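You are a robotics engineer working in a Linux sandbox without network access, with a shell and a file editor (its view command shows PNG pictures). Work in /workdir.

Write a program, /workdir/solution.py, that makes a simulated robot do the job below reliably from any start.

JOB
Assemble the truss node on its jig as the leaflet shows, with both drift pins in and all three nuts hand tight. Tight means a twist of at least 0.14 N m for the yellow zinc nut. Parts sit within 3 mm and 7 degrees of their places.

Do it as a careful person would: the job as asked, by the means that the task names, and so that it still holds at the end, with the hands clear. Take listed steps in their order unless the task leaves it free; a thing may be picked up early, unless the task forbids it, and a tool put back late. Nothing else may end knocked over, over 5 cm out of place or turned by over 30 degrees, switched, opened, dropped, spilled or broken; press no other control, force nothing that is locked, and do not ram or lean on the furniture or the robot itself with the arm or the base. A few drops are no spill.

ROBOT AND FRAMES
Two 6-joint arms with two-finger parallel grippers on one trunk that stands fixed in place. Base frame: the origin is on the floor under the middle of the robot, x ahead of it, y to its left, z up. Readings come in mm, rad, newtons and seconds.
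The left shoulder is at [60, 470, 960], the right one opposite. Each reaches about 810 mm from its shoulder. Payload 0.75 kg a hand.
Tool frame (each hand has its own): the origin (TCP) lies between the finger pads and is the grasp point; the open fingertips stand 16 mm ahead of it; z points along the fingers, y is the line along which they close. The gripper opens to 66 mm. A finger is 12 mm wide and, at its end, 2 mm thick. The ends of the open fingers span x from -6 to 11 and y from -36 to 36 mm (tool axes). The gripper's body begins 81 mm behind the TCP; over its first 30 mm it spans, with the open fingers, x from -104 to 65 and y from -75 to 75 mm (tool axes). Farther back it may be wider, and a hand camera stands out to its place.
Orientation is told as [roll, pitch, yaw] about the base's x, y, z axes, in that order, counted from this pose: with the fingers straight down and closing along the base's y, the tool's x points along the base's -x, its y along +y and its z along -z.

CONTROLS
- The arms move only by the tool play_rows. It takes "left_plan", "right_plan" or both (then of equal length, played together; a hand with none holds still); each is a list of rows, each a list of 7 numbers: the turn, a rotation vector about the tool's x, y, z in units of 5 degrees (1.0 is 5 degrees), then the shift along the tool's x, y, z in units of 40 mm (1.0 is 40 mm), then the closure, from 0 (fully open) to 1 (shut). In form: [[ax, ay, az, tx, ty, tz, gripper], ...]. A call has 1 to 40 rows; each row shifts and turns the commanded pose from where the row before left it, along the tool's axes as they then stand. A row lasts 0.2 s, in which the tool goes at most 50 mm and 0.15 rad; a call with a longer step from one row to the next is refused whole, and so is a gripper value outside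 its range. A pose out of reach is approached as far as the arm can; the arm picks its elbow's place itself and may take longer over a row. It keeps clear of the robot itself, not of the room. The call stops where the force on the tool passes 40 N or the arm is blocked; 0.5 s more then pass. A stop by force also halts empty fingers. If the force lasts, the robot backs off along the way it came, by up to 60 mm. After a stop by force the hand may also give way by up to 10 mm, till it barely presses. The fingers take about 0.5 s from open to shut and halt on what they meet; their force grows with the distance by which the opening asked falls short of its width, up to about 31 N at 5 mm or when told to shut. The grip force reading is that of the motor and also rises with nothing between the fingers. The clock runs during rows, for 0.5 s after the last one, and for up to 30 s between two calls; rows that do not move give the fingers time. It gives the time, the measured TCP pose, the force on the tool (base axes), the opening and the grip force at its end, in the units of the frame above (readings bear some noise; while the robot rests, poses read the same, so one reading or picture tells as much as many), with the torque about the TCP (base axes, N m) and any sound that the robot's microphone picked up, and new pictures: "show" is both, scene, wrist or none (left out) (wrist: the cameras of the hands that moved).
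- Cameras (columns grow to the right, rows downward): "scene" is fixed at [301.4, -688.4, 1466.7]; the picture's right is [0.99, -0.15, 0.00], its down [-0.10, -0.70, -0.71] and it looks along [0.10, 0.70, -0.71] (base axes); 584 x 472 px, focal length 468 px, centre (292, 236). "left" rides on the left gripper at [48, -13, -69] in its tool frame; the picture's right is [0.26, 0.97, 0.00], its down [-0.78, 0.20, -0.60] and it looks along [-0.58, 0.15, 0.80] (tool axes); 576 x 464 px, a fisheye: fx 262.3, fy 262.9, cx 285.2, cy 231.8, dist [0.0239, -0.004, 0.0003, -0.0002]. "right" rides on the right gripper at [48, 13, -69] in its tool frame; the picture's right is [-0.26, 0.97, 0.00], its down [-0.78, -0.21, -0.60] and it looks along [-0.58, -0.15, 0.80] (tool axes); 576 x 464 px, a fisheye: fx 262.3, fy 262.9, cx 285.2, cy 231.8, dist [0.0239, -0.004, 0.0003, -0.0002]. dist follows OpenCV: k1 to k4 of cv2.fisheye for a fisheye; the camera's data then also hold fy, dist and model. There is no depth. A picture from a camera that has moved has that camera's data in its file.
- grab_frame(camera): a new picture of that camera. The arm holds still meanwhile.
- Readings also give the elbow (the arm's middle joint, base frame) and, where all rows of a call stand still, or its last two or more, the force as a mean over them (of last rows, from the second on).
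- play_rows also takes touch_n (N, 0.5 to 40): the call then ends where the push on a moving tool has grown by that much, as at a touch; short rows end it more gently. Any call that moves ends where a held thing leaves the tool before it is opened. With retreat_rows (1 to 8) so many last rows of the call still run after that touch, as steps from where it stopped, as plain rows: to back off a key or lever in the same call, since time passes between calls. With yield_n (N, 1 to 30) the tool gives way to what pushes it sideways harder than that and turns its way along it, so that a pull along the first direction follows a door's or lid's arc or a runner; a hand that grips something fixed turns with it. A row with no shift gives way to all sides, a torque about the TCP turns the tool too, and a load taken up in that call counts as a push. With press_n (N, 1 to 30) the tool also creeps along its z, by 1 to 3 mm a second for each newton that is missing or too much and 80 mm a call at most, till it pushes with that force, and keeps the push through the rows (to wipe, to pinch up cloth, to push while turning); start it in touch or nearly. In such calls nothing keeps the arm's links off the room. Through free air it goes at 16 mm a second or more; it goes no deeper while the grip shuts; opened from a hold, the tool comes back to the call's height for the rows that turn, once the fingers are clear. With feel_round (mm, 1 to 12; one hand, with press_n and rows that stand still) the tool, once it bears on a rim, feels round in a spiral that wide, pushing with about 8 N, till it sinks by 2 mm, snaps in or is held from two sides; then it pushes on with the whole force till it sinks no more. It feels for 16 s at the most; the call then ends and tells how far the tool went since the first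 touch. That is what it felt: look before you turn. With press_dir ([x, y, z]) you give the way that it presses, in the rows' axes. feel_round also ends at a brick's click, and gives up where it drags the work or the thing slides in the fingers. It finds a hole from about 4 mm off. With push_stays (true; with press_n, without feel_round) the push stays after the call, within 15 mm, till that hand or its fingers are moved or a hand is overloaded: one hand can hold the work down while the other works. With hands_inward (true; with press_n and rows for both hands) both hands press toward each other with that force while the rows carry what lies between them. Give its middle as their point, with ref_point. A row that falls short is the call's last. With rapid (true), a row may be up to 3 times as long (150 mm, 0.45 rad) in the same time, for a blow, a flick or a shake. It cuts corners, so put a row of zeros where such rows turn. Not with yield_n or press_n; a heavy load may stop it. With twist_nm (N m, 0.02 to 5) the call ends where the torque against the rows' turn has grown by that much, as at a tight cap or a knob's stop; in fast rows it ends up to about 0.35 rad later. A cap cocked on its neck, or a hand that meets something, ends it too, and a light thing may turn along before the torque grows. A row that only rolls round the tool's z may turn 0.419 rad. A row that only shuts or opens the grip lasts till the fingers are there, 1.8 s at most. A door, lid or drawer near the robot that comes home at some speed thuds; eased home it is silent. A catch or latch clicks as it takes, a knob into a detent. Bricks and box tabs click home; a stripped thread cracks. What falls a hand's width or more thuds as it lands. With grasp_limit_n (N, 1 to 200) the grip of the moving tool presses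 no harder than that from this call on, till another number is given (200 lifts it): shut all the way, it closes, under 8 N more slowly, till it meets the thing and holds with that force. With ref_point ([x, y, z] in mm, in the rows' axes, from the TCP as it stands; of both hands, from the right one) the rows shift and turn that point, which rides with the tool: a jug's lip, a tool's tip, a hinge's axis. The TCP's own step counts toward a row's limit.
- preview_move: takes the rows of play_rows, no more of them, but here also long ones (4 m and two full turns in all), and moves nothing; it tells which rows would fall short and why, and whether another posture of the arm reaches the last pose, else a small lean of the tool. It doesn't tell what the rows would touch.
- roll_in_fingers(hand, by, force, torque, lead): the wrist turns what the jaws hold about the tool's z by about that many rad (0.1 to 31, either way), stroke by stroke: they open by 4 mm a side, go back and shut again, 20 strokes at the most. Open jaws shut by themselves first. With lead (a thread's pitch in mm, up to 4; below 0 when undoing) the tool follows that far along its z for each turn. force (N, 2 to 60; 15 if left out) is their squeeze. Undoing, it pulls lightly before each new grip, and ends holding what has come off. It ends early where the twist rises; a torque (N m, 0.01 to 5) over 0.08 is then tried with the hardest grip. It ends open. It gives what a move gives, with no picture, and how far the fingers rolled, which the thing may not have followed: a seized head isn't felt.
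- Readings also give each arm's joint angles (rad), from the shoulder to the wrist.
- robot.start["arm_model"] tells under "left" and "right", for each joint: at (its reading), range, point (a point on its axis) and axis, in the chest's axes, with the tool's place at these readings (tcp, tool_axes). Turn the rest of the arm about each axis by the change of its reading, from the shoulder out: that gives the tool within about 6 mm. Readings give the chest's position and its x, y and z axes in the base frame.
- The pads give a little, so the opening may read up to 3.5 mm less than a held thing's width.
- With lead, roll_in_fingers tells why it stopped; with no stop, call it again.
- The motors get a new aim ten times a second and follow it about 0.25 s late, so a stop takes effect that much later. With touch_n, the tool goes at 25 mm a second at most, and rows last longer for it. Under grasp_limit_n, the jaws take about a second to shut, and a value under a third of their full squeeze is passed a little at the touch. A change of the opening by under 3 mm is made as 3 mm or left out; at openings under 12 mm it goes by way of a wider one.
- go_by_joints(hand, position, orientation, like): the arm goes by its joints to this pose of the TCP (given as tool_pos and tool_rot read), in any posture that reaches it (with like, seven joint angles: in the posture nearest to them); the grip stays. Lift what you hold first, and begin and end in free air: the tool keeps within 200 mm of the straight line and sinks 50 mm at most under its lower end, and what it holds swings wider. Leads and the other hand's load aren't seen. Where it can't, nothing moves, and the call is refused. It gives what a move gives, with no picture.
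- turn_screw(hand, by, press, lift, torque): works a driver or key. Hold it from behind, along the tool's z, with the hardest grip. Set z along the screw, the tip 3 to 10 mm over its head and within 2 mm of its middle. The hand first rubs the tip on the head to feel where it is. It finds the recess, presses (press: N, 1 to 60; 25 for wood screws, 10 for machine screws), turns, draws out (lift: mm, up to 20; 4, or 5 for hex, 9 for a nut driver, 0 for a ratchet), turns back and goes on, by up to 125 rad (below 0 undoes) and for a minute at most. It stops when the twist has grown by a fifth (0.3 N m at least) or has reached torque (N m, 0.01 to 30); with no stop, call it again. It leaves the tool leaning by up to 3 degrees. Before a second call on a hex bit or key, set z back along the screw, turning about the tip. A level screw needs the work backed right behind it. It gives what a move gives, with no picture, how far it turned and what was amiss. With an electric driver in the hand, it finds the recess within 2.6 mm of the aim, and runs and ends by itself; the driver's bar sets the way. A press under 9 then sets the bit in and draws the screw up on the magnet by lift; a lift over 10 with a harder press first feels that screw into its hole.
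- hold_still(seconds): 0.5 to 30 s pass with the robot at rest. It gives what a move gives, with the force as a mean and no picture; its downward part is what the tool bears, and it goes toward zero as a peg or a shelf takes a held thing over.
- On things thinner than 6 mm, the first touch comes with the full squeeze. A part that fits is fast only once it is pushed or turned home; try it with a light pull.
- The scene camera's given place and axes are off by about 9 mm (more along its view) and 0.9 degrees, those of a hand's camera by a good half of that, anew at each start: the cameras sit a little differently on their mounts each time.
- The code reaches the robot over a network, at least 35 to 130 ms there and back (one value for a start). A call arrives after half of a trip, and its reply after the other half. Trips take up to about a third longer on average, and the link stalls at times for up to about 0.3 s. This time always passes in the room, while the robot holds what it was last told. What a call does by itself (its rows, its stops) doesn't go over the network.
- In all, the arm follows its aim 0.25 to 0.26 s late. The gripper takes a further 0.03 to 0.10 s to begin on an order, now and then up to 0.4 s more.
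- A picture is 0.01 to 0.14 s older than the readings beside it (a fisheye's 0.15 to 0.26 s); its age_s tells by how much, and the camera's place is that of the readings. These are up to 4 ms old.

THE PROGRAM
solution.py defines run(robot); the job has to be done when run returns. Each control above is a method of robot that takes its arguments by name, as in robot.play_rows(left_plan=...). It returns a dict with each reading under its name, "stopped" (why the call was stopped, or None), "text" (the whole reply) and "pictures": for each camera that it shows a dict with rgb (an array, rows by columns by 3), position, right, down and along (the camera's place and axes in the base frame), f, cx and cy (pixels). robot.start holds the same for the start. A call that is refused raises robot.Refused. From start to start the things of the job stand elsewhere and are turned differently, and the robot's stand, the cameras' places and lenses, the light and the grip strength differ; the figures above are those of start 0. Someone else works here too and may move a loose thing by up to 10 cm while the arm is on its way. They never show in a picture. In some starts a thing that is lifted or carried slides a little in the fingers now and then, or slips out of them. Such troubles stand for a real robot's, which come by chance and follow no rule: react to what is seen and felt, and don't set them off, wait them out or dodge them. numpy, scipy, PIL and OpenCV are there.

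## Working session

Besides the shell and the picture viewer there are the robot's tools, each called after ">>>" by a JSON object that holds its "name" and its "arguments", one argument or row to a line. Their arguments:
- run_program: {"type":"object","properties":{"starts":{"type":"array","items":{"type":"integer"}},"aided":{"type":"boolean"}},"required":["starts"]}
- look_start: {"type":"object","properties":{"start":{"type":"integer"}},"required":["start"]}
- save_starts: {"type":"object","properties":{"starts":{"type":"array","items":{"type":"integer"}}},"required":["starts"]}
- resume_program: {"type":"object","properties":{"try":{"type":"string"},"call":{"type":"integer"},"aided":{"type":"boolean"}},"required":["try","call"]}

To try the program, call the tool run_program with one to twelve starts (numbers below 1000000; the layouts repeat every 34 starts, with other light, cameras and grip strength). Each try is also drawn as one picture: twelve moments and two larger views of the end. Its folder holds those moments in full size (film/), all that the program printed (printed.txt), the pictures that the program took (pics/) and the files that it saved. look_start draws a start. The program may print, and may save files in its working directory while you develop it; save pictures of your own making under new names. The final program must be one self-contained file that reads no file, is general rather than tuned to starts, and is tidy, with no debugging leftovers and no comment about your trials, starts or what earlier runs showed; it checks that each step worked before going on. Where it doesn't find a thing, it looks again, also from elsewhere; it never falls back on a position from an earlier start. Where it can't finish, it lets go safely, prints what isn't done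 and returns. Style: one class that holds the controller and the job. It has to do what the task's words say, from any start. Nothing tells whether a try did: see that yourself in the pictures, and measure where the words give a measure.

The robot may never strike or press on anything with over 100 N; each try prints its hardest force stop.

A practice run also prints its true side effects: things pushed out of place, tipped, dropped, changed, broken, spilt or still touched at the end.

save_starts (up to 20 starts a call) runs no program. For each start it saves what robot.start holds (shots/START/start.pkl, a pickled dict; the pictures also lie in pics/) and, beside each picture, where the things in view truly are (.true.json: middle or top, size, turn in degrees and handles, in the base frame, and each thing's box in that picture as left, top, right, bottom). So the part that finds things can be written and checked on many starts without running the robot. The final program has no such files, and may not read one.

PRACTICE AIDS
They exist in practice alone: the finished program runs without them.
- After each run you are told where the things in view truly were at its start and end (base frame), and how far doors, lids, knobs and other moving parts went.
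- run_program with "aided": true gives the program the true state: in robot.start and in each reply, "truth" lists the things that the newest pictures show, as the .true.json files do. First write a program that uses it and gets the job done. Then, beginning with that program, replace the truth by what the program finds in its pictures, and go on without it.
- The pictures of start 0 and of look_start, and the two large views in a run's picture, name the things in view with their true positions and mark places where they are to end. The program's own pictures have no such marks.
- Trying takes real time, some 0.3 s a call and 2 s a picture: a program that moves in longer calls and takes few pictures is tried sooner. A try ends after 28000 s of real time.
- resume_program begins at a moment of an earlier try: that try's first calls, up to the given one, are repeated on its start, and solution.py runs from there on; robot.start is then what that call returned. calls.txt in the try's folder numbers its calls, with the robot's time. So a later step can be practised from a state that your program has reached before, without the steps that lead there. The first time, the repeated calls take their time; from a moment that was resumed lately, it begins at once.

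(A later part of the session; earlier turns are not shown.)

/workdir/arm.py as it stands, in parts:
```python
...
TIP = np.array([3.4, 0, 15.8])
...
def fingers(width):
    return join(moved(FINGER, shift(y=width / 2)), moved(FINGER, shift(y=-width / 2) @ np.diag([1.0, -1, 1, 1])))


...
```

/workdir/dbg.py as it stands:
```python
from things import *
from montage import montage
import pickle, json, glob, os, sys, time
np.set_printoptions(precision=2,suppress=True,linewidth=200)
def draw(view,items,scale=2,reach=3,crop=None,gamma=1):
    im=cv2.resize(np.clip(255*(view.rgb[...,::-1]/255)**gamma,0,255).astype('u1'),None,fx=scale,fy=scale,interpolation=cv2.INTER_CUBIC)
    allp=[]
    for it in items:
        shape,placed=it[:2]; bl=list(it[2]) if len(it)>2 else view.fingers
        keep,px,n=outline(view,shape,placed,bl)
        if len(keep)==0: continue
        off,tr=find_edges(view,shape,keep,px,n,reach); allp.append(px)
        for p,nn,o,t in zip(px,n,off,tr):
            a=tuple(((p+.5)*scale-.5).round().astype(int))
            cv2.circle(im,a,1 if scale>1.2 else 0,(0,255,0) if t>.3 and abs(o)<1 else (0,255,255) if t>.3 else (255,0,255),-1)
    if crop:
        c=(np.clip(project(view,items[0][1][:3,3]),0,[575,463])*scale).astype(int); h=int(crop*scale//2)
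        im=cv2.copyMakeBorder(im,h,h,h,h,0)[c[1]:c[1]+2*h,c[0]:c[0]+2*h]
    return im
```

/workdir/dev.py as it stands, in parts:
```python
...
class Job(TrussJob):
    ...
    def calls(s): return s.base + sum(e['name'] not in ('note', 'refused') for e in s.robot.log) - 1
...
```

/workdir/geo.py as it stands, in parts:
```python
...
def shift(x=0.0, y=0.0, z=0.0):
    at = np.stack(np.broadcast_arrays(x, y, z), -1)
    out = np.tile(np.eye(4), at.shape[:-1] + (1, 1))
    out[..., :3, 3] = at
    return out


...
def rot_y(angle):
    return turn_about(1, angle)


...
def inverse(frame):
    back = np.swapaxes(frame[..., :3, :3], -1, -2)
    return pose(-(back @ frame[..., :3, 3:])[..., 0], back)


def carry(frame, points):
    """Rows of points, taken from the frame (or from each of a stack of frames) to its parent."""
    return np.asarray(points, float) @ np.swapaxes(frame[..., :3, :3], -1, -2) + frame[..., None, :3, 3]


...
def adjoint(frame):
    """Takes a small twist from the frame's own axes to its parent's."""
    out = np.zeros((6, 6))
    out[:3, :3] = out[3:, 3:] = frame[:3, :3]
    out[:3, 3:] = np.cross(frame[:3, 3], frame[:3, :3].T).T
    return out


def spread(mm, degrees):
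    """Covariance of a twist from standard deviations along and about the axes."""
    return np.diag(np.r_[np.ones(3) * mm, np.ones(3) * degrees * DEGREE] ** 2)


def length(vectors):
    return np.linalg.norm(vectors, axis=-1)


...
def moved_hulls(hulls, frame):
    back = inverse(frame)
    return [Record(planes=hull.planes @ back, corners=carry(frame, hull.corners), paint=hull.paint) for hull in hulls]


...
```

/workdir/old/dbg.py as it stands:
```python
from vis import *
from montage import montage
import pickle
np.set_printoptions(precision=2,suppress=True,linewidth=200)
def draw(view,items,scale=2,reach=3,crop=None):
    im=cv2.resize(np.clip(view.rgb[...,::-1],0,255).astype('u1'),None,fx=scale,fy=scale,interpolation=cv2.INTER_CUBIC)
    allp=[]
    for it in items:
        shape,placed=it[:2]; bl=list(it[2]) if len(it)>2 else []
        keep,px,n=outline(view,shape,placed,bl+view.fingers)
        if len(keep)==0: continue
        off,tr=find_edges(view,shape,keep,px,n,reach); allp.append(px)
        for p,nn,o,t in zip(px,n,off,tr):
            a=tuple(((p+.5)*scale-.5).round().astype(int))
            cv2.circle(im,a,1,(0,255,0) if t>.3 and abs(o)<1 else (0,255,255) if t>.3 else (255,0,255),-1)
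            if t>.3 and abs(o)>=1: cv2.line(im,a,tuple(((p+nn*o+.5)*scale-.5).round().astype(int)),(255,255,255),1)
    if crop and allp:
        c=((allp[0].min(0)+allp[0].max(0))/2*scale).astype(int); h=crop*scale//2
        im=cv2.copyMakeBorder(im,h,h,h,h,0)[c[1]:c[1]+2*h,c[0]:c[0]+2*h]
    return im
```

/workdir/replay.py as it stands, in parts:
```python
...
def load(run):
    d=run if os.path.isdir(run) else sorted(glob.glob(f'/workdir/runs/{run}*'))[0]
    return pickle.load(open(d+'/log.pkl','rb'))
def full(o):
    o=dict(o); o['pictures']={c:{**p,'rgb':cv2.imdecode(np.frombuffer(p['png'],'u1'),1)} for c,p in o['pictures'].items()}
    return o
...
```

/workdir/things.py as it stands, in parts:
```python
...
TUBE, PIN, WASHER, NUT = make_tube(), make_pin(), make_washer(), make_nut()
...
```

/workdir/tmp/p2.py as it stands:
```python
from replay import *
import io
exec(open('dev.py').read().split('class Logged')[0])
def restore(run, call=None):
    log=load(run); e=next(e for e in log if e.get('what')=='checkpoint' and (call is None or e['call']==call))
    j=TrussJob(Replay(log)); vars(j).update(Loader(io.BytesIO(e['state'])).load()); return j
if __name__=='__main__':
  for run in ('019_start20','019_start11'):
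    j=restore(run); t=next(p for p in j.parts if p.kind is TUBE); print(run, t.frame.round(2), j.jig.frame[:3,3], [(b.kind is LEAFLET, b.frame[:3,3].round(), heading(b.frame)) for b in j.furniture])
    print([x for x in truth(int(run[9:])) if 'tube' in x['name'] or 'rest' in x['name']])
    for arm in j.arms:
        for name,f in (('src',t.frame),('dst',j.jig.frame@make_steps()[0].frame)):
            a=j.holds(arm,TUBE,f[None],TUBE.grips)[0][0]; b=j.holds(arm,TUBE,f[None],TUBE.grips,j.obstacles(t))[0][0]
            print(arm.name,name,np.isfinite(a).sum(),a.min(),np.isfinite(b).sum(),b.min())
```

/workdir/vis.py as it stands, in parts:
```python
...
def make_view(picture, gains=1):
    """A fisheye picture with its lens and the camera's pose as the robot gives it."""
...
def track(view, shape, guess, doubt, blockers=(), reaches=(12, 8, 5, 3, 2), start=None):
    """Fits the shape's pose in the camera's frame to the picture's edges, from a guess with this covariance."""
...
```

```bash
cd /workdir && python show.py 045_start196 0 175 -q | cut -c1-200 | grep -v "jig v" | head -120
```

```text
== right drift pin call 202 index 0
   parts [('long brace', [470.0, 89.0, 780.0], np.float32(0.99)), ('short brace', [458.0, -127.0, 780.0], np.float32(0.82)), ('washer', [380.0, -342.0, 760.0], np.float32(0.72)), ('washer', [371.0, -2
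   plan drift pin held False right cost 0.08 -> right drift pin [ 137.89 -137.89   54.5 ] toolz [ 0.16  0.08 -0.98] took 0.4
   inspect drift pin v9 share 0.47 n 23 change [-4.4  -3.18 -2.05] at [ 454.38 -286.02  789.07] onjig [ 100.72 -261.35   49.03] yaw 175.8 lean 24.3
   plan drift pin held False right cost 1.61 -> right drift pin [ 137.89 -137.89   54.5 ] toolz [ 0.24  0.06 -0.97] took 0.2
   mishap {}
== right drift pin call 219 index 17
   parts [('long brace', [470.0, 89.0, 780.0], np.float32(0.99)), ('short brace', [458.0, -127.0, 780.0], np.float32(0.82)), ('washer', [380.0, -342.0, 760.0], np.float32(0.72)), ('washer', [371.0, -2
   plan drift pin held False right cost 0.11 -> right drift pin [ 137.89 -137.89   54.5 ] toolz [ 0.46 -0.26 -0.85] took 0.3
   inspect drift pin v26 share 0.62 n 44 change [-4.28  4.44 -4.17] at [ 462.09 -361.    794.49] onjig [ 109.19 -336.26   54.42] yaw 102.0 lean 34.0
   plan drift pin held False right cost 0.63 -> right drift pin [ 137.89 -137.89   54.5 ] toolz [ 0.54 -0.43 -0.72] took 0.3
   mishap {}
== right drift pin call 234 index 32
   parts [('long brace', [470.0, 89.0, 780.0], np.float32(0.99)), ('short brace', [458.0, -127.0, 780.0], np.float32(0.82)), ('washer', [380.0, -342.0, 760.0], np.float32(0.72)), ('washer', [371.0, -2
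   plan drift pin held False right cost 0.15 -> right drift pin [ 137.89 -137.89   54.5 ] toolz [ 0.64 -0.07 -0.76] took 0.4
   inspect drift pin v41 share 0.65 n 42 change [-0.22 -7.84  1.43] at [ 489.38 -164.3   794.75] onjig [ 134.4  -139.33   54.75] yaw -63.4 lean 24.8
   plan drift pin held False right cost 0.51 -> right drift pin [ 137.89 -137.89   54.5 ] toolz [ 0.68  0.   -0.74] took 0.3
   held drift pin v49 share 0.12 n 8 change [-0.11 -1.05 -2.4 ] [  1.92 -11.41  -0.36] w 12.1
   plan drift pin held True right cost 0.03 -> right drift pin [ 137.89 -137.89   54.5 ] toolz [0. 0. 1.] took 0.0
   held drift pin v52 share 0.21 n 14 change [ 0.17  0.1  -0.72] [ 0.03 -0.12  0.08] w 12.1
   held drift pin v54 share 0.08 n 5 change [-0.46  0.01 -0.47] [-0.08  1.08  0.18] w 12.1
   held drift pin v57 share 0.07 n 4 change [-0. -0.  0.] [0. 0. 0.] w 12.1
   enter {'ok': True, 'misses': 0}
   inspect drift pin v63 share 0.40 n 26 change [-1.51 -3.19 -0.94] at [ 491.33 -166.1   793.57] onjig [ 136.41 -141.09   53.56] yaw -44.8 lean 15.4
   mishap {}
== right drift pin call 265 index 63
   parts [('long brace', [470.0, 89.0, 780.0], np.float32(0.99)), ('short brace', [458.0, -127.0, 780.0], np.float32(0.82)), ('washer', [380.0, -342.0, 760.0], np.float32(0.72)), ('washer', [371.0, -2
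   plan drift pin held False right cost 0.09 -> right drift pin [ 137.89 -137.89   54.5 ] toolz [ 0.02  0.05 -1.  ] took 0.4
   inspect drift pin v72 share 0.62 n 42 change [-3.4  -9.1  -1.69] at [ 455.17 -293.54  793.48] onjig [ 101.63 -268.89   53.43] yaw 115.4 lean 10.1
   plan drift pin held False right cost 0.72 -> right drift pin [ 137.89 -137.89   54.5 ] toolz [ 0.13  0.3  -0.95] took 0.4
   inspect drift pin v75 share 0.60 n 40 change [-0.93 -3.08 -1.41] at [ 454.23 -296.61  792.08] onjig [ 100.73 -271.98   52.03] yaw 118.1 lean 23.8
   plan drift pin held False right cost 0.73 -> right drift pin [ 137.89 -137.89   54.5 ] toolz [ 0.21  0.5  -0.84] took 0.3
   mishap {}
== right drift pin call 283 index 81
   parts [('long brace', [470.0, 89.0, 780.0], np.float32(0.99)), ('short brace', [458.0, -127.0, 780.0], np.float32(0.82)), ('washer', [380.0, -342.0, 760.0], np.float32(0.72)), ('washer', [371.0, -2
   plan drift pin held False right cost 0.10 -> right drift pin [ 137.89 -137.89   54.5 ] toolz [ 0.17  0.02 -0.98] took 0.3
   inspect drift pin v90 share 0.28 n 17 change [0. 0. 0.] at [ 463.65 -365.39  785.11] onjig [ 110.84 -340.69   45.04] yaw -111.8 lean 0.0
   mishap {}
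== right drift pin call 292 index 90
   parts [('long brace', [470.0, 89.0, 780.0], np.float32(0.99)), ('short brace', [458.0, -127.0, 780.0], np.float32(0.82)), ('washer', [380.0, -342.0, 760.0], np.float32(0.72)), ('washer', [371.0, -2
   plan nut held False right cost 2.90 -> None [   0.  -150.    56.9] toolz [ 0.08  0.03 -1.  ] took 0.5
   inspect nut v99 share 0.64 n 57 change [ 1.75 -3.13  0.64] at [ 514.23 -115.49  757.67] onjig [158.73 -90.32  17.68] yaw -86.7 lean 0.0
   plan nut held False right cost 4.51 -> None [   0.  -150.    56.9] toolz [ 0.22  0.14 -0.97] took 0.5
   held nut v105 share 0.80 n 49 change [-0.2   0.11  0.8 ] [ 0.46 -0.45  0.69] w 18.0
   plan nut held True right cost 0.94 -> None [   0.  -150.    56.9] toolz [-0.  0.  1.] took 0.2
   held nut v108 share 0.76 n 46 change [ 0.03 -0.07  0.05] [-0.1  -0.06 -0.  ] w 18.0
== right drift pin call 316 index 114
   plan drift pin held False right cost 0.28 -> right drift pin [ 137.89 -137.89   54.5 ] toolz [-0.09  0.71 -0.7 ] took 0.2
   inspect drift pin v117 share 0.30 n 28 change [0. 0. 0.] at [529.96 -87.22 774.78] onjig [174.2  -61.86  34.82] yaw 3.9 lean 90.0
   mishap {}
== right drift pin call 320 index 118
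   parts [('long brace', [470.0, 89.0, 780.0], np.float32(0.99)), ('short brace', [458.0, -127.0, 780.0], np.float32(0.82)), ('washer', [380.0, -342.0, 760.0], np.float32(0.72)), ('washer', [371.0, -2
   plan drift pin held False right cost 1.24 -> right drift pin [ 137.89 -137.89   54.5 ] toolz [-0.06  0.61 -0.79] took 0.2
   inspect drift pin v127 share 0.85 n 70 change [-0.66  0.17  0.85] at [536.63 -66.8  757.86] onjig [180.68 -41.35  17.9 ] yaw 6.9 lean 88.5
   plan drift pin held False right cost 1.25 -> right drift pin [ 137.89 -137.89   54.5 ] toolz [-0.09  0.62 -0.78] took 0.2
   held drift pin v134 share 0.33 n 14 change [ 0. -0.  0.] [0. 0. 0.] w 12.1
   plan drift pin held True right cost 0.08 -> right drift pin [ 137.89 -137.89   54.5 ] toolz [-0.  0.  1.] took 0.0
136 play_rows travel/follow/follow/play 37 t 561.1 right [523.9, -90.8, 775.7] w 12.1 F [5.4, 2.7, -2.3] stopped in row 6 (right hand): the force on the tool passed its limit at 40 N (the readings are
   mishap {}
== right drift pin call 340 index 138
   plan drift pin held True right cost 0.08 -> right drift pin [ 137.89 -137.89   54.5 ] toolz [-0.  0.  1.] took 0.0
   held drift pin v141 share 0.79 n 59 change [ 1.15  0.26 -0.62] [ 0.3  -0.35  0.12] w 12.1
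   held drift pin v143 share 0.77 n 57 change [ 0.49  0.12 -0.21] [-0.03 -0.72 -0.22] w 12.1
   held drift pin v150 share 0.18 n 10 change [ 0.38  0.04 -0.28] [-0.13  0.39 -0.03] w 12.1
   enter {'ok': True, 'misses': 0}
   inspect drift pin v156 share 0.84 n 53 change [ 0.3  -0.18 -0.02] at [ 493.08 -163.08  794.47] onjig [ 138.18 -138.06   54.48] yaw -44.9 lean 0.1
== middle washer call 358 index 156
   plan washer held False right cost 1.87 -> middle washer [75.   0.  45.5] toolz [-0.01 -0.09 -1.  ] took 0.2
   plan washer held False right cost 1.87 -> middle washer [75.   0.  45.5] toolz [-0.01 -0.09 -1.  ] took 0.2
   plan washer held False right cost 1.88 -> middle washer [75.   0.  45.5] toolz [-0.01 -0.09 -1.  ] took 0.1
   plan washer held False right cost 1.87 -> middle washer [75.   0.  45.5] toolz [-0.01 -0.09 -1.  ] took 0.2
   inspect washer v159 share 0.83 n 58 change [ 0.11  0.64 -0.61] at [ 370.98 -283.41  758.91] onjig [  17.42 -259.66   18.91] yaw -155.7 lean 0.0
   plan washer held False right cost 1.87 -> middle washer [75.   0.  45.5] toolz [-0.01 -0.09 -1.  ] took 0.1
   held washer v165 share 0.71 n 41 change [ 0.91 -0.03 -0.89] [-0.31  0.22  0.05] w 25.0
   plan washer held True right cost 0.45 -> middle washer [75.   0.  45.5] toolz [-0.  0.  1.] took 0.0
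   held washer v168 share 0.75 n 44 change [0.27 0.14 1.51] [ 0.13 -0.64  0.06] w 25.0
   held washer v170 share 0.71 n 42 change [ 0.   -0.01  0.25] [ 0.08 -0.56  0.07] w 25.0
   held washer v173 share 0.22 n 9 change [-0.33 -0.    0.13] [0.09 0.64 0.02] w 25.0
   enter {'ok': True, 'misses': 0}
```

```bash
cd /workdir && python show.py 045_start196 41 64 -v | cut -c1-220; python show.py 045_start196 127 138 -v | cut -c1-220; python views.py 045_start196 41 49 52 57 63 127 134 141 -c=4
```

```text
   jig v41 share 0.63 n 100 change [0.86 0.21 0.35] [-0.04  0.08 -0.06]
   inspect drift pin v41 share 0.65 n 42 change [-0.22 -7.84  1.43] at [ 489.38 -164.3   794.75] onjig [ 134.4  -139.33   54.75] yaw -63.4 lean 24.8
   plan drift pin held False right cost 0.51 -> right drift pin [ 137.89 -137.89   54.5 ] toolz [ 0.68  0.   -0.74] took 0.3
42 play_rows go/follow/follow/play 8 t 413.9 right [476.8, -157.2, 839.9] w 23.0 F [4.0, 4.4, -3.4] 
   go close_in miss [0.69 1.37 4.05] turn [-0.33 -0.03  0.42] z 838.2
43 go_by_joints go/follow/follow/jump 0 t 414.7 right [476.4, -159.5, 824.1] w 23.0 F [0.2, 0.9, 2.1] 
   go settle miss [ 0.61 -0.81  0.62] turn [ 0.16 -0.2   0.42] z 826.2
44 play_rows go/follow/follow/play 5 t 416.4 right [476.5, -158.6, 833.7] w 23.0 F [0.2, 0.1, -4.1] 
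   go settle miss [ 0.35 -0.15 -0.1 ] turn [0.23 0.06 0.07] z 836.2
45 go_by_joints go/follow/follow/jump 0 t 417.2 right [476.1, -159.0, 823.4] w 23.0 F [0.5, 0.9, 2.1] 
   go settle miss [ 0.2  -0.33 -0.22] turn [ 0.06  0.16 -0.06] z 826.2
46 play_rows go/follow/follow/play 7 t 419.2 right [474.8, -158.7, 810.4] w 23.0 F [-0.4, 1.0, 2.8] 
   go straddle miss [-0.67  0.3  -0.87] turn [-0.08  0.04  0.05] z 814.2
47 play_rows move/pick/set_fingers/play 2 t 420.4 right [474.9, -158.4, 810.3] w 12.1 F [0.0, 0.7, 2.0] 
48 play_rows go/follow/follow/play 9 t 422.8 right [476.0, -157.1, 862.9] w 12.1 F [1.4, 0.9, -4.6] 
   go lift miss [-0.2   0.45  1.43] turn [-0.1   0.15  0.25] z 863.3
   jig v49 share 0.75 n 188 change [ 0.1  -0.11  0.39] [-0.02  0.05  0.04]
   held drift pin v49 share 0.12 n 8 change [-0.11 -1.05 -2.4 ] [  1.92 -11.41  -0.36] w 12.1
   plan drift pin held True right cost 0.03 -> right drift pin [ 137.89 -137.89   54.5 ] toolz [0. 0. 1.] took 0.0
50 go_by_joints place/travel/set_aim/jump 0 t 424.1 right [475.9, -156.9, 863.5] w 12.1 F [0.7, -0.1, -4.7] 
51 play_rows travel/follow/follow/play 27 t 430.1 right [494.9, -154.9, 872.1] w 12.1 F [-1.4, -0.6, 0.5] 
   jig v52 share 0.79 n 324 change [-0.41  0.8  -0.35] [-0.1  -0.02  0.02]
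   held drift pin v52 share 0.21 n 14 change [ 0.17  0.1  -0.72] [ 0.03 -0.12  0.08] w 12.1
53 play_rows go/follow/follow/play 5 t 432.2 right [496.9, -154.6, 860.6] w 12.1 F [-0.1, 1.7, 1.4] 
   go place miss [0.16 0.31 1.16] turn [-0.08 -0.18  0.22] z 857.3
   jig v54 share 0.79 n 326 change [ 0.02 -0.06 -0.02] [ 0.01 -0.01  0.03]
   held drift pin v54 share 0.08 n 5 change [-0.46  0.01 -0.47] [-0.08  1.08  0.18] w 12.1
55 go_by_joints go/follow/follow/jump 0 t 433.5 right [496.6, -155.5, 847.5] w 12.1 F [1.2, 0.4, 1.7] 
   go settle miss [-0.19 -0.08 -1.49] turn [ 0.05 -0.03  0.2 ] z 846.8
56 play_rows go/follow/follow/play 7 t 435.5 right [497.2, -156.2, 838.9] w 12.1 F [-0.4, 0.4, 0.9] 
   go enter miss [ 0.39 -0.78  0.94] turn [-0.05  0.18  0.16] z 835.8
   jig v57 share 0.79 n 306 change [-0.07 -0.06  0.03] [ 0.02  0.01 -0.01]
   held drift pin v57 share 0.07 n 4 change [-0. -0.  0.] [0. 0. 0.] w 12.1
   enter {'ok': True, 'misses': 0}
58 play_rows go/follow/follow/play 9 t 438.3 right [500.1, -151.9, 826.5] w 12.1 F [-1.9, -1.1, 13.9] 
   go place miss [ 3.52  4.18 13.71] turn [ 0.72 -1.26  0.07] z 810.3
59 play_rows go/follow/follow/play 7 t 440.4 right [500.6, -150.8, 826.0] w 12.1 F [-2.9, -1.1, 14.0] 
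   go place miss [ 4.1   5.29 13.19] turn [ 0.89 -1.35 -0.33] z 810.3
60 play_rows place/let_go/set_fingers/play 2 t 441.6 right [498.3, -155.4, 813.2] w 22.1 F [-0.3, -0.7, 1.9] 
61 play_rows go/follow/follow/play 8 t 443.8 right [498.7, -155.0, 860.2] w 22.1 F [1.5, 0.2, -3.6] 
   go let_go miss [0.82 0.07 1.95] turn [ 0.26 -0.14 -0.16] z 855.9
62 play_rows place/let_go/set_fingers/play 2 t 445.0 right [499.2, -154.9, 862.2] w 66.0 F [5.1, 3.6, -2.6] 
   jig v63 share 0.64 n 203 change [0.26 0.14 0.25] [-0.05  0.04  0.  ]
   inspect drift pin v63 share 0.40 n 26 change [-1.51 -3.19 -0.94] at [ 491.33 -166.1   793.57] onjig [ 136.41 -141.09   53.56] yaw -44.8 lean 15.4
   mishap {}
== right drift pin call 265 index 63
64 go_by_joints look_near/travel/set_aim/jump 0 t 446.2 right [499.7, -155.3, 863.0] w 66.0 F [0.4, 1.6, -1.9] 
   jig v127 share 0.52 n 186 change [-0.23 -0.09  0.05] [-0.   -0.08 -0.  ]
   inspect drift pin v127 share 0.85 n 70 change [-0.66  0.17  0.85] at [536.63 -66.8  757.86] onjig [180.68 -41.35  17.9 ] yaw 6.9 lean 88.5
   plan drift pin held False right cost 1.25 -> right drift pin [ 137.89 -137.89   54.5 ] toolz [-0.09  0.62 -0.78] took 0.2
128 play_rows go/follow/follow/play 7 t 550.1 right [547.6, -76.2, 794.5] w 22.4 F [-7.7, -3.1, 2.1] 
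   go close_in miss [ 0.95 -0.26  0.29] turn [-0.26 -0.19 -0.33] z 790.6
129 go_by_joints go/follow/follow/jump 0 t 550.9 right [547.3, -76.4, 783.3] w 22.4 F [-6.2, -2.9, 2.6] 
   go settle miss [ 0.41 -0.43  1.21] turn [ 0.13 -0.19 -0.29] z 778.6
130 play_rows go/follow/follow/play 7 t 553.0 right [548.7, -76.5, 772.1] w 22.4 F [0.3, -0.9, 2.9] 
   go straddle miss [ 1.87 -0.16  2.15] turn [-0.26  0.19 -0.02] z 766.6
131 play_rows go/follow/follow/play 5 t 554.6 right [548.6, -76.6, 769.6] w 22.3 F [4.7, 0.8, 5.3] 
   go straddle miss [ 1.77 -0.07  1.27] turn [-0.36  0.5   0.13] z 765.1
132 play_rows move/pick/set_fingers/play 2 t 555.8 right [549.4, -76.8, 769.4] w 12.1 F [4.1, 1.6, 4.9] 
133 play_rows go/follow/follow/play 9 t 558.2 right [537.6, -83.2, 770.8] w 12.1 F [28.0, 15.1, -17.3] 
   go lift miss [-12.24  -7.27 -48.59] turn [ 3.04 -1.54  2.93] z 816.1
   jig v134 share 0.53 n 155 change [-0.39 -0.09  0.59] [ 0.04 -0.01  0.05]
   held drift pin v134 share 0.33 n 14 change [ 0. -0.  0.] [0. 0. 0.] w 12.1
   plan drift pin held True right cost 0.08 -> right drift pin [ 137.89 -137.89   54.5 ] toolz [-0.  0.  1.] took 0.0
135 go_by_joints place/travel/set_aim/jump 0 t 559.4 right [537.3, -83.5, 770.6] w 12.1 F [27.7, 13.8, -13.1] 
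136 play_rows travel/follow/follow/play 37 t 561.1 right [523.9, -90.8, 775.7] w 12.1 F [5.4, 2.7, -2.3] stopped in row 6 (right hand): the force on the tool passed its limit at 40 N (the readings are from after the stop
137 go_by_joints follow/play/set_aim/jump 0 t 561.9 right [524.1, -90.3, 776.6] w 12.1 F [1.2, 1.0, -1.7] 
   mishap {}
138 play_rows go/follow/follow/play 7 t 563.9 right [524.3, -91.9, 812.6] w 12.1 F [6.3, 3.8, -4.8] 
   go lift miss [ 0.62 -1.85  0.67] turn [-0.33 -0.11 -0.19] z 808.3
== right drift pin call 340 index 138
   plan drift pin held True right cost 0.08 -> right drift pin [ 137.89 -137.89   54.5 ] toolz [-0.  0.  1.] took 0.0
```

View /workdir/tmp/o.png

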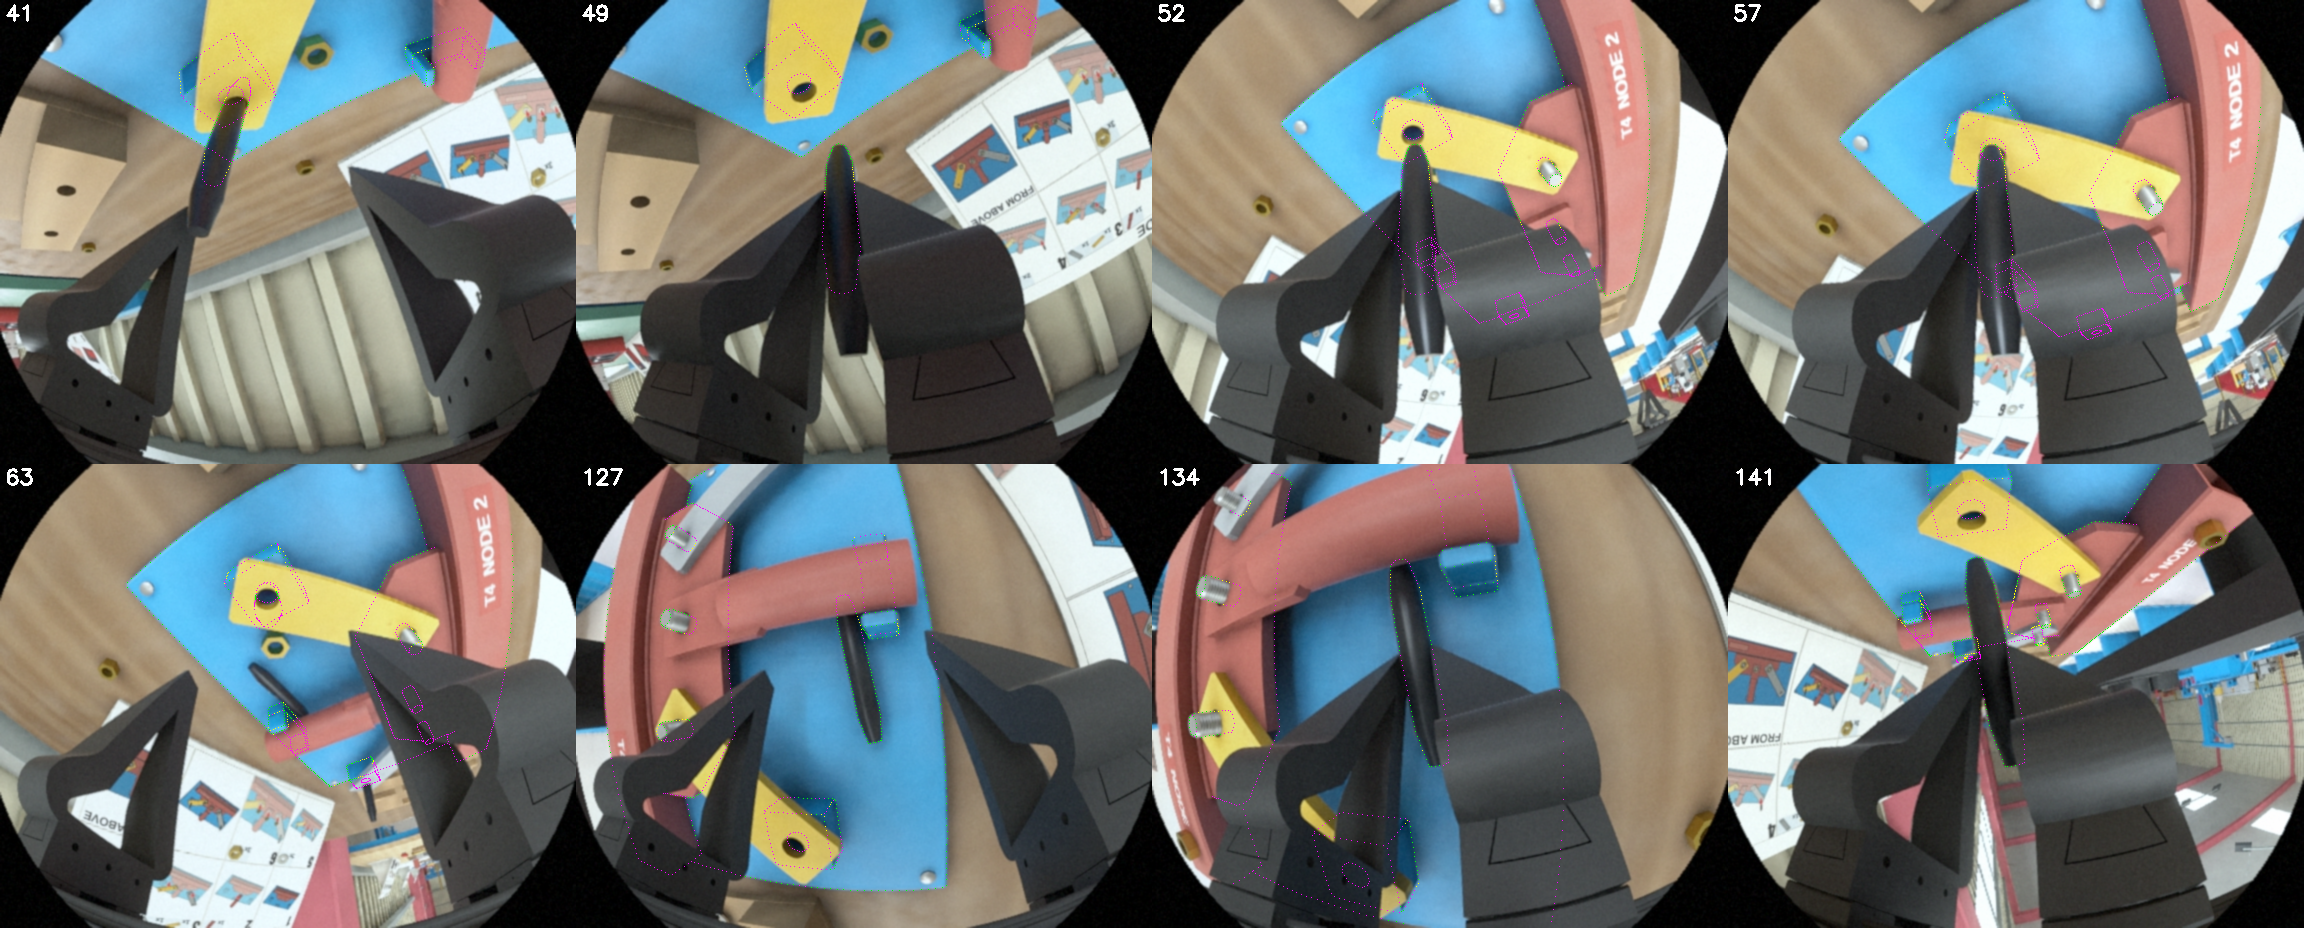

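```bash
cd /workdir && cat vis.py | sed -n 1,255p
```

```text
from geo import *


# ---------------------------------------------------------------- pictures

def make_view(picture, gains=1):
    """A fisheye picture with its lens and the camera's pose as the robot gives it."""
    axes = Rotation.from_matrix(np.array([picture['right'], picture['down'], picture['along']]).T).as_matrix()
    return Record(rgb=cv2.GaussianBlur(picture['rgb'].astype(np.float32), (0, 0), 0.7) * gains,
                  centre=np.array([picture['cx'], picture['cy']]), focal=np.array([picture['f'], picture['fy']]),
                  bend=np.r_[picture['dist'][::-1], 1], frame=pose(picture['position'], axes),
                  fingers=[], paints=None, open=None)


def project(view, points):
    """Pixels of points given in the camera's frame."""
    radius = np.maximum(np.hypot(points[..., 0], points[..., 1]), 1e-9)
    angle = np.arctan2(radius, points[..., 2])
    bent = angle * np.polyval(view.bend, np.minimum(angle, 1.6) ** 2)
    return points[..., :2] * (bent / radius)[..., None] * view.focal + view.centre


def rays(view, pixels):
    """Directions of pixels in the camera's frame."""
    flat = (np.asarray(pixels, float) - view.centre) / view.focal
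    angle = bent = length(flat)[..., None]
    for _ in range(5):
        angle = bent / np.polyval(view.bend, angle ** 2)
    return np.concatenate([unit(flat) * np.sin(angle), np.cos(angle)], -1)


def sample(image, pixels):
    pixels = np.asarray(pixels, np.float32)
    return cv2.remap(image, pixels[..., 0], pixels[..., 1], cv2.INTER_LINEAR, borderMode=cv2.BORDER_REPLICATE)


def in_picture(view, pixels, border=4):
    height, width = view.rgb.shape[:2]
    inside = ((pixels > border) & (pixels < (width - 1 - border, height - 1 - border))).all(-1)
    return inside & (length(pixels - view.centre) < 283 - border)


def paints(rgb):
    """How much each colour looks like each paint, from 0 to 1, along a new last axis."""
    logs, bright = np.log(rgb + 4), rgb.max(-1)
    red, blue = logs[..., 0] - logs[..., 1], logs[..., 2] - logs[..., 1]
    brassy = -blue - 0.8 * np.maximum(red, -0.15)
    return np.stack([
        ramp(blue - red, 0.3, 0.6) * ramp(blue, 0.0, 0.12) * ramp(bright, 35, 55),
        ramp(red + 0.6 * blue, 0.2, 0.34) * ramp(bright, 40, 60),
        ramp(brassy, 0.33, 0.5) * ramp(bright, 70, 100),
        np.maximum(ramp(brassy, 0.22, 0.42), ramp(-blue, 0.55, 0.7)) * ramp(bright, 25, 40),
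        ramp(np.hypot(red - 0.03, blue + 0.03), 0.27, 0.15) * ramp(bright, 45, 70),
        1 - ramp(bright, 50, 85),
        ramp(np.hypot(red - 0.26, 0.7 * (blue + 0.35)), 0.22, 0.14) * ramp(bright, 45, 70)], -1)


def uncovered(view, hulls, margin):
    """Which pixels lie within the lens's rim and show none of these hulls, given in the camera's frame."""
    height, width = view.rgb.shape[:2]
    pixels = np.stack(np.meshgrid(np.arange(1.5, width, 4), np.arange(1.5, height, 4)), -1)
    behind = hidden(np.zeros(3), 2000 * rays(view, pixels.reshape(-1, 2)), hulls, margin)
    free = in_picture(view, pixels, 3) & ~behind.reshape(pixels.shape[:2])
    return cv2.resize(free.astype(np.float32), (width, height)) > 0.9


def paint_maps(view):
    """The paints of each pixel, and which pixels count: not those of the fingers."""
    if view.paints is None:
        view.paints = paints(view.rgb)
    if view.open is None:
        view.open = uncovered(view, view.fingers, 1.0)
    return view.paints, view.open


def pixels_at(view, points):
    """Rows and columns of those of the points, given in the base frame, that fall on pixels which count."""
    pixels = project(view, carry(inverse(view.frame), points))
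    columns, rows = np.round(pixels[in_picture(view, pixels, 12)]).astype(int).T
    free = paint_maps(view)[1][rows, columns]
    return rows[free], columns[free]


def colours_at(view, points, paint):
    """The colours of those of the points that show this paint."""
    pixels = pixels_at(view, points)
    return view.rgb[pixels][view.paints[pixels][:, paint] > 0.5]


def paint_share(views, points, paint):
    """The share of the points that show this paint, or about a half if the views show few of them."""
    values = np.concatenate([paint_maps(view)[0][pixels_at(view, points)][:, paint] for view in views])
    return (values.sum() + 1) / (len(values) + 2)


def without(view, hulls, margin=2.0):
    """A copy of the view in which the pixels of these hulls, given in the base frame, don't count."""
    free = paint_maps(view)[1] & uncovered(view, moved_hulls(hulls, inverse(view.frame)), margin)
    return Record(**{**vars(view), 'open': free})


# ---------------------------------------------------------------- finding things by their paint

def make_probe(inside, paint, around=np.zeros((0, 3)), around_paint=BLUE):
    """Points that should show their paint, and points round them that should not."""
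    return Record(points=np.vstack([inside, around]),
                  paint=np.r_[np.broadcast_to(paint, len(inside)), np.broadcast_to(around_paint, len(around))],
                  weight=np.r_[np.full(len(inside), 1 / len(inside)), np.full(len(around), -1 / max(len(around), 1))])


def evidence(views, kind, poses):
    """How well the paints of the kind's probe show at each pose, summed over the views: 1 for each perfect match."""
    total, probe = np.zeros(len(poses)), kind.probe
    for view in views:
        maps, free = paint_maps(view)
        pixels = project(view, carry(inverse(view.frame) @ poses, probe.points))
        columns, rows = (np.clip(pixels[..., i] + 0.5, 0, free.shape[1 - i] - 1).astype(int) for i in (0, 1))
        value = (maps[rows, columns, probe.paint] - 0.2 * (probe.weight > 0)) * free[rows, columns]
        total += value @ probe.weight / 0.8
    return total


def overlap(views, kind, poses):
    """For each pose: the pixels within the kind's silhouette that show its paint, less those that don't."""
    total = np.zeros(len(poses))
    for view in views:
        maps, free = paint_maps(view)
        corners = [project(view, carry(inverse(view.frame) @ poses, hull.corners)) for hull in kind.shape.hulls]
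        low = np.clip(np.hstack(corners).min((0, 1)), 0, np.array(free.shape[::-1]) - 1).astype(int)
        high = np.maximum(np.hstack(corners).max((0, 1)).astype(int), low) + 1
        window = np.s_[low[1]:high[1], low[0]:high[0]]
        gain = (2 * maps[window][..., kind.paint] - 1) * free[window]
        for index, pieces in enumerate(zip(*(np.round(piece - low).astype(np.int32) for piece in corners))):
            mask = np.zeros(gain.shape, np.uint8)
            for piece in pieces:
                cv2.fillConvexPoly(mask, cv2.convexHull(piece), 1)
            total[index] += cv2.mean(gain, mask)[0] * cv2.countNonZero(mask)
    return total


def climb(rate, views, kind, start, doubt, random, rounds=6, count=150):
    """The pose near the start that rates best, by evidence or by overlap, and its rating."""
    best, score = start, rate(views, kind, start[None])[0]
    for _ in range(rounds):
        twists = random.normal(size=(count, 6)) @ np.linalg.cholesky(doubt).T
        scores = rate(views, kind, start @ from_twist(twists))
        leaders = np.argsort(-scores)[:count // 8]
        if scores[leaders[0]] > score:
            best, score = start @ from_twist(twists[leaders[0]]), scores[leaders[0]]
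        start = start @ from_twist(twists[leaders].mean(0))
        doubt = 0.25 * doubt + 0.75 * twists[leaders].T @ twists[leaders] / len(leaders)
    return best, score


def painted_spots(view, paint, low, high, area, count, random):
    """Points between two heights behind each patch of this paint that could be part of a thing of this area."""
    maps, free = paint_maps(view)
    _, _, stats, centres = cv2.connectedComponentsWithStats(((maps[..., paint] > 0.5) & free).astype(np.uint8))
    eye, sizes = place_of(view.frame), stats[1:, cv2.CC_STAT_AREA]
    dip = -(rays(view, centres[1:]) @ view.frame[2, :3])
    seen = sizes * ((eye[2] - low) / np.maximum(dip, 0.1) / view.focal[0]) ** 2
    patches = np.repeat(1 + np.flatnonzero((dip > 0.3) & (sizes >= 12) & (seen > area / 12) & (seen < 4 * area)), count)
    pixels = centres[patches] + stats[patches, 2:4] * random.normal(0, 0.12, (len(patches), 2))
    directions = rays(view, pixels) @ view.frame[:3, :3].T
    return eye + directions * ((random.uniform(low, high, len(patches)) - eye[2]) / directions[:, 2])[:, None]


# ---------------------------------------------------------------- fitting things to their edges

def outline(view, shape, placed, blockers=()):
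    """The shape's edge points that the camera can see, their pixels and the outward normals in the picture."""
    eye = place_of(inverse(placed))
    sight = unit(eye - shape.points)
    front_a, front_b = (sight * shape.face_a).sum(1), (sight * shape.face_b).sum(1)
    rim = (front_a > 0) != (front_b > 0)
    keep = np.flatnonzero(rim | shape.crease & (front_a > 0))
    points = carry(placed, shape.points[keep])
    pixels = project(view, points)
    seen = in_picture(view, pixels) & (points[:, 2] > 5)
    keep, points, pixels = keep[seen], points[seen], pixels[seen]
    seen = ~hidden(eye, shape.points[keep] + 0.3 * sight[keep], shape.hulls, -0.05)
    seen &= ~hidden(np.zeros(3), points * 0.99, blockers, 0.5)
    keep, points, pixels = keep[seen], points[seen], pixels[seen]
    ahead = project(view, points + 0.1 * shape.tangent[keep] @ placed[:3, :3].T) - pixels
    normals = unit(ahead[:, ::-1] * (1, -1))
    outward = np.where(rim[keep, None] & ~shape.crease[keep, None], shape.face_a[keep] + shape.face_b[keep],
                       np.where(front_a[keep, None] > 0, shape.face_b[keep], shape.face_a[keep]))
    outside = project(view, points + 0.1 * outward @ placed[:3, :3].T) - pixels
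    return keep, pixels, normals * np.sign((outside * normals).sum(1))[:, None]


def edge_scores(view, shape, keep, pixels, normals, reach):
    """How well each half-pixel step along each normal looks like that edge."""
    steps = np.arange(-2 * reach - 5, 2 * reach + 6) * 0.5
    line = pixels[:, None] + normals[:, None] * steps[:, None]
    side = normals[:, None, ::-1] * (1, -1)
    rgb = (sample(view.rgb, line + side) + sample(view.rgb, line) + sample(view.rgb, line - side)) / 3
    kinds = paints(rgb)
    own = np.take_along_axis(kinds, shape.paint[keep, None, None], 2)[..., 0]
    slope = length(rgb[:, 7:-3] - rgb[:, 3:-7])
    strength = slope / (slope + 12 + 0.1 * rgb[:, 5:-5].max(2))
    differs = np.where(shape.crease[keep, None], 1 - 0.4 * own[:, 10:],
                       (1 - own[:, 10:]) * (1 - 0.8 * kinds[:, 10:, DARK]))
    score = strength * own[:, :-10] * differs * in_picture(view, line[:, 5:-5], 2)
    return steps[5:-5], score, slope


def find_edges(view, shape, keep, pixels, normals, reach):
    """Distance along each normal to the best matching edge, and how far to trust it."""
    steps, score, slope = edge_scores(view, shape, keep, pixels, normals, reach + 1)
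    peak = (slope[:, 1:-1] >= slope[:, :-2]) & (slope[:, 1:-1] > slope[:, 2:])
    score = score[:, 1:-1] * peak
    best = (score * np.exp(-0.5 * (steps[1:-1] / (0.8 * reach)) ** 2)).argmax(1)
    rows = np.arange(len(best))
    before, at, after = (slope[rows, best + i] for i in range(3))
    offset = steps[best + 1] + 0.25 * (after - before) / np.maximum(2 * at - before - after, 1e-3)
    return np.clip(offset, -reach - 1, reach + 1), ramp(score[rows, best], 0.08, 0.45)


def edge_jacobian(view, placed, points, normals):
    """Change of each point's distance along its normal with a twist of the shape."""
    inside = carry(placed, points)
    base = project(view, inside)
    slope = np.stack([((project(view, inside + 0.01 * axis) - base) * normals).sum(1) * 100
                      for axis in placed[:3, :3].T], 1)
    return np.c_[slope, np.cross(points, slope)]


def track(view, shape, guess, doubt, blockers=(), reaches=(12, 8, 5, 3, 2), start=None):
    """Fits the shape's pose in the camera's frame to the picture's edges, from a guess with this covariance."""
    placed, prior = guess if start is None else start, np.linalg.inv(doubt)
    fit = Record(placed=guess, doubt=doubt, count=0.0, share=0.0, seen=0)
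    for reach in reaches:
        keep, pixels, normals = outline(view, shape, placed, blockers)
        if len(keep) < 6:
            break
        offset, trust = find_edges(view, shape, keep, pixels, normals, reach)
        jacobian = edge_jacobian(view, placed, shape.points[keep], normals)
        away, step = to_twist(inverse(placed) @ guess), np.zeros(6)
        for width in np.geomspace(reach, max(0.5, reach / 6), 5):
            weight = trust / (1 + ((offset - jacobian @ step) / width) ** 2) ** 2
            weight /= (width + 0.3) ** 2 * max(1, np.sqrt(weight.sum() / 25))
            after = np.linalg.inv((jacobian.T * weight) @ jacobian + prior)
            step = after @ ((jacobian.T * weight) @ offset + prior @ away)
        placed = placed @ from_twist(step)
        count = (trust * (np.abs(offset - jacobian @ step) < 1)).sum()
        fit = Record(placed=placed, doubt=after, count=count, share=count / len(keep), seen=len(keep))
    return fit


def absorb(doubt, slope, expected, guess, fit):
    """Kalman step of a state that moves a shape's pose by this slope: its change and its new covariance."""
    gain = doubt @ slope.T @ np.linalg.inv(expected)
    after = doubt - gain @ (expected - fit.doubt) @ gain.T
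    return gain @ to_twist(inverse(guess) @ fit.placed), (after + after.T) / 2
```

```bash
cd /workdir && cat replay.py tmp/d1.py tmp/e3.py views.py | cut -c1-220
```

```text
from dbg import *
from job import *
def load(run):
    d=run if os.path.isdir(run) else sorted(glob.glob(f'/workdir/runs/{run}*'))[0]
    return pickle.load(open(d+'/log.pkl','rb'))
def full(o):
    o=dict(o); o['pictures']={c:{**p,'rgb':cv2.imdecode(np.frombuffer(p['png'],'u1'),1)} for c,p in o['pictures'].items()}
    return o
class End(BaseException): pass
class Replay:
    class Refused(Exception): pass
    def __init__(s,log,stop=None):
        s.calls=[e for e in log if e['name']!='note']; s.start=full(s.calls[0]['o']); s.i=0; s.stop=stop or len(s.calls)
    def note(s,*a,**k): pass
    def __getattr__(s,name):
        def call(**k):
            s.i+=1
            if s.i>=s.stop: raise End('end of log')
            e=s.calls[s.i]
            if e['name']!=name: raise End(f'diverged at {s.i}: {name} vs {e["name"]}')
            return full(e['o'])
        return call
NAMES={'tube strut':'tube strut','long brace':'long flat brace','short brace':'short flat brace','drift pin':'drift pin','washer':'large washer','nut':'yellow zinc nut'}
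def truth(start):
    out={}
    for f in glob.glob(f'/workdir/shots/{start%34}/pics/*.true.json'):
        for t in json.load(open(f))['things']: out[(t['name'],tuple(t['centre']))]=t
    return list(out.values())
import sys; sys.path.append('tmp')
from p2 import *
def rest(run,call):
    j=restore(run,call)
    for a in j.arms: a.mishaps=[]
    j.drags=[]
    return j
if __name__=='__main__':
  for run,call in (('028_start63',34),('028_start65',None),('028_start62',488)):
    if call is None: call=[e['call'] for e in load(run) if e.get('what')=='checkpoint'][2]
    j=rest(run,call)
    for p in j.parts:
        if p.kind is NUT and not p.step:
            t=time.time(); c=j.grip_costs(NUT,p.frame[None],j.obstacles(p))[0]; d=j.plan_drag(p)
            print(run,call,place_of(inverse(j.jig.frame)@p.frame),'grip %.1f'%c,'drag %.1f'%d.cost,d.arm.name,place_of(d.pull),d.tool[:3,2],'%.1fs'%(time.time()-t))
import sys; sys.path.append('tmp')
from d1 import *
run='043_start196'
log=load(run); calls=[e for e in log if e['name']!='note']; jn={e['view']:e for e in log if e.get('what')=='jig'}
def getview(j,i):
    e=jn[i]; arm=j.arms[e['arm']=='right']; v=make_view(full(calls[i]['o'])['pictures'][arm.name],arm.gains); v.arm=arm; v.frame=j.jig.frame@inverse(e['jig'])@e['frame']; v.width=66; v.fingers=moved_hulls(fingers(66).hul
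j=rest(run,202); nominal=j.jig.frame@j.steps[4].frame
def rep(p): return '%s lean %.1f n %.0f share %.2f like %.2f'%(place_of(inverse(j.jig.frame)@p.frame).round(1),lean(p.frame)/DEGREE,p.count,p.share,j.likelihood(p))
for idx in []:
    views=[getview(j,i) for i in idx]
    print(idx,'nominal',rep(j.examine(PIN,nominal,views,4,0.15 if len(idx)==1 else 1.0)),'ev',evidence(views,PIN,nominal[None]),'paint',paint_share(views,carry(nominal,[(0,0,z) for z in range(5,40,2)]),DARK))
    if len(idx)>1:
        for f,s in j.candidates(PIN,views): print('   ',place_of(inverse(j.jig.frame)@f).round(),'%.2f'%s,rep(j.examine(PIN,f,views,4,1.0)))
def tri(pairs):
    A=np.zeros((3,3)); b=np.zeros(3)
    for i,px in pairs:
        v=getview(j,i); f=inverse(j.jig.frame)@v.frame; d=f[:3,:3]@rays(v,[px])[0]; P=np.eye(3)-np.outer(d,d); A+=P; b+=P@f[:3,3]
    return np.linalg.solve(A,b).round(1)
print('top',tri([(205,(348,82)),(208,(200.7,125)),(202,(230+97/3,120+273/3))]),'base',tri([(205,(331,109)),(208,(228,138))]))
"""views.py RUN idx...: draws the notes' fits on these views -> tmp/o.png"""
from replay import *
KN={k.name:k for k in KINDS}
def views(run, idx, scale=1.0, crop=None, cols=2):
    log=load(run); calls=[e for e in log if e['name']!='note']; ims=[]
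    for i in idx:
        o=full(calls[i]['o']); cam=list(o['pictures'])[0]; v=make_view(o['pictures'][cam]); items=[]
        for e in log:
            if e['name']=='note' and e.get('view')==i:
                if e['what']=='jig' and not crop: items.append((JIG.shape,inverse(e['frame'])@e['jig'] if 0 else e['placed']))
                elif 'kind' in e: items.insert(0,(KN[e['kind']].shape,e['placed']))
        im=draw(v,items,scale,crop=crop if items else None,gamma=0.8); cv2.putText(im,str(i),(5,20),0,0.7,(255,255,255),2); ims.append(im)
    h=max(i.shape[0] for i in ims); w=max(i.shape[1] for i in ims)
    ims=[cv2.copyMakeBorder(i,0,h-i.shape[0],0,w-i.shape[1],0) for i in ims]
    while len(ims)%cols and len(ims)>cols: ims.append(ims[0]*0)
    cv2.imwrite('tmp/o.png',np.vstack([np.hstack(ims[k:k+cols]) for k in range(0,len(ims),cols)]))
if __name__=='__main__':
    opt=dict(a[1:].split('=') for a in sys.argv if a[0]=='-'); a=[x for x in sys.argv[1:] if x[0]!='-']
    views(a[0],[int(x) for x in a[1:]],float(opt.get('s',1)),int(opt.get('crop',0)) or None,int(opt.get('c',2)))
```

```bash
cd /workdir && cat > tmp/hp.py <<'E'
import sys; sys.path.insert(0,'/workdir')
from replay import *
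rng=np.random.default_rng(0)
def cases(run):
    log=load(run); calls=[e for e in log if e['name']!='note']; jn={e['view']:e for e in log if e.get('what')=='jig'}
    for e in log:
        if e.get('what')=='held' and e['kind']=='drift pin':
            i=e['view']; st=calls[i]['stack']
            by=[s for s in st if s in('pick','place','enter')][-1]
            o=full(calls[i]['o']); cam=list(o['pictures'])[0]
            v=make_view(o['pictures'][cam]); camera=jn[i]['camera']; v.fingers=moved_hulls(fingers(e['width']).hulls,inverse(camera))
            yield i,by,v,camera,e
def fitat(v,camera,frame,slide=5):
    back=adjoint(inverse(frame)); guess=inverse(camera)@frame
    doubt=spread(0.3,0.7)+back@spread((slide,0.2,slide),(0.3,3*slide,0.3))@back.T
    f=track(v,PIN.shape,guess,doubt,v.fingers); f.frame=camera@f.placed; return f
def tip(frame): 
    e=carry(frame,[(0,0,-42.5),(0,0,42.5)]); return e[np.argmax(e[:,2]-e[:,0]*0)] if 0 else e[0]
if __name__=='__main__':
  for run in sys.argv[1:]:
    for d in sorted(glob.glob(f'runs/{run}*')):
        prev=None
        for i,by,v,camera,e in cases(d):
            if by=='enter' and prev=='enter': continue
            prev=by
            base=fitat(v,camera,e['frame'],0.3); best=base
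            if base.share<0.7:
              for along in (-20,-10,0,10,20):
                for pivot in (-0.4,-0.2,0,0.2,0.4):
                    f=fitat(v,camera,shift(*TIP)@rot_y(pivot)@shift(*-TIP)@e['frame']@shift(z=along),3)
                    if f.count>best.count: best=f
            dd=length(carry(best.frame,PIN.ends)-carry(e['frame'],PIN.ends)).max()
            print(d[5:],i,by,'base %.2f %.0f best %.2f %.0f'%(base.share,base.count,best.share,best.count),'move %.1f'%dd,'<<<' if dd>3 and best.count>1.1*base.count else '',flush=True)
E
python tmp/hp.py 045_start196 043_start196 | head -60; (python tmp/hp.py 042 043 > tmp/hp1.txt &  python tmp/hp.py 037 039 > tmp/hp2.txt; wait); cat tmp/hp1.txt tmp/hp2.txt | wc -l;  cat tmp/hp1.txt tmp/hp2.txt | grep '<<<'; cat tmp/hp1.txt tmp/hp2.txt | awk '$5<0.6' | wc -l
```

```text
045_start196 49 pick base 0.56 37 best 0.59 41 move 8.6 <<<
045_start196 52 place base 0.51 34 best 0.51 35 move 9.8 
045_start196 54 enter base 0.38 26 best 0.45 29 move 10.9 <<<
045_start196 134 pick base 0.65 48 best 0.66 49 move 1.5 
045_start196 141 place base 0.87 65 best 0.87 65 move 0.0 
045_start196 143 enter base 0.84 62 best 0.84 62 move 0.0 
043_start196 162 pick base 0.85 70 best 0.85 70 move 0.0 
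043_start196 165 place base 0.90 74 best 0.90 74 move 0.1 
043_start196 167 enter base 0.88 72 best 0.88 72 move 0.1 
043_start196 185 pick base 0.49 40 best 0.64 62 move 20.5 <<<
043_start196 188 place base 0.41 33 best 0.53 51 move 19.7 <<<
043_start196 190 enter base 0.39 32 best 0.54 53 move 18.9 <<<
043_start196 430 pick base 0.28 22 best 0.25 24 move 19.7 <<<
043_start196 433 place base 0.41 33 best 0.50 39 move 5.6 <<<
043_start196 435 enter base 0.45 35 best 0.55 43 move 5.5 <<<
333
043_start196 185 pick base 0.49 40 best 0.64 62 move 20.5 <<<
043_start196 188 place base 0.41 33 best 0.53 51 move 19.7 <<<
043_start196 190 enter base 0.39 32 best 0.54 53 move 18.9 <<<
043_start196 430 pick base 0.28 22 best 0.25 24 move 19.7 <<<
043_start196 433 place base 0.41 33 best 0.50 39 move 5.6 <<<
043_start196 435 enter base 0.45 35 best 0.55 43 move 5.5 <<<
43
```

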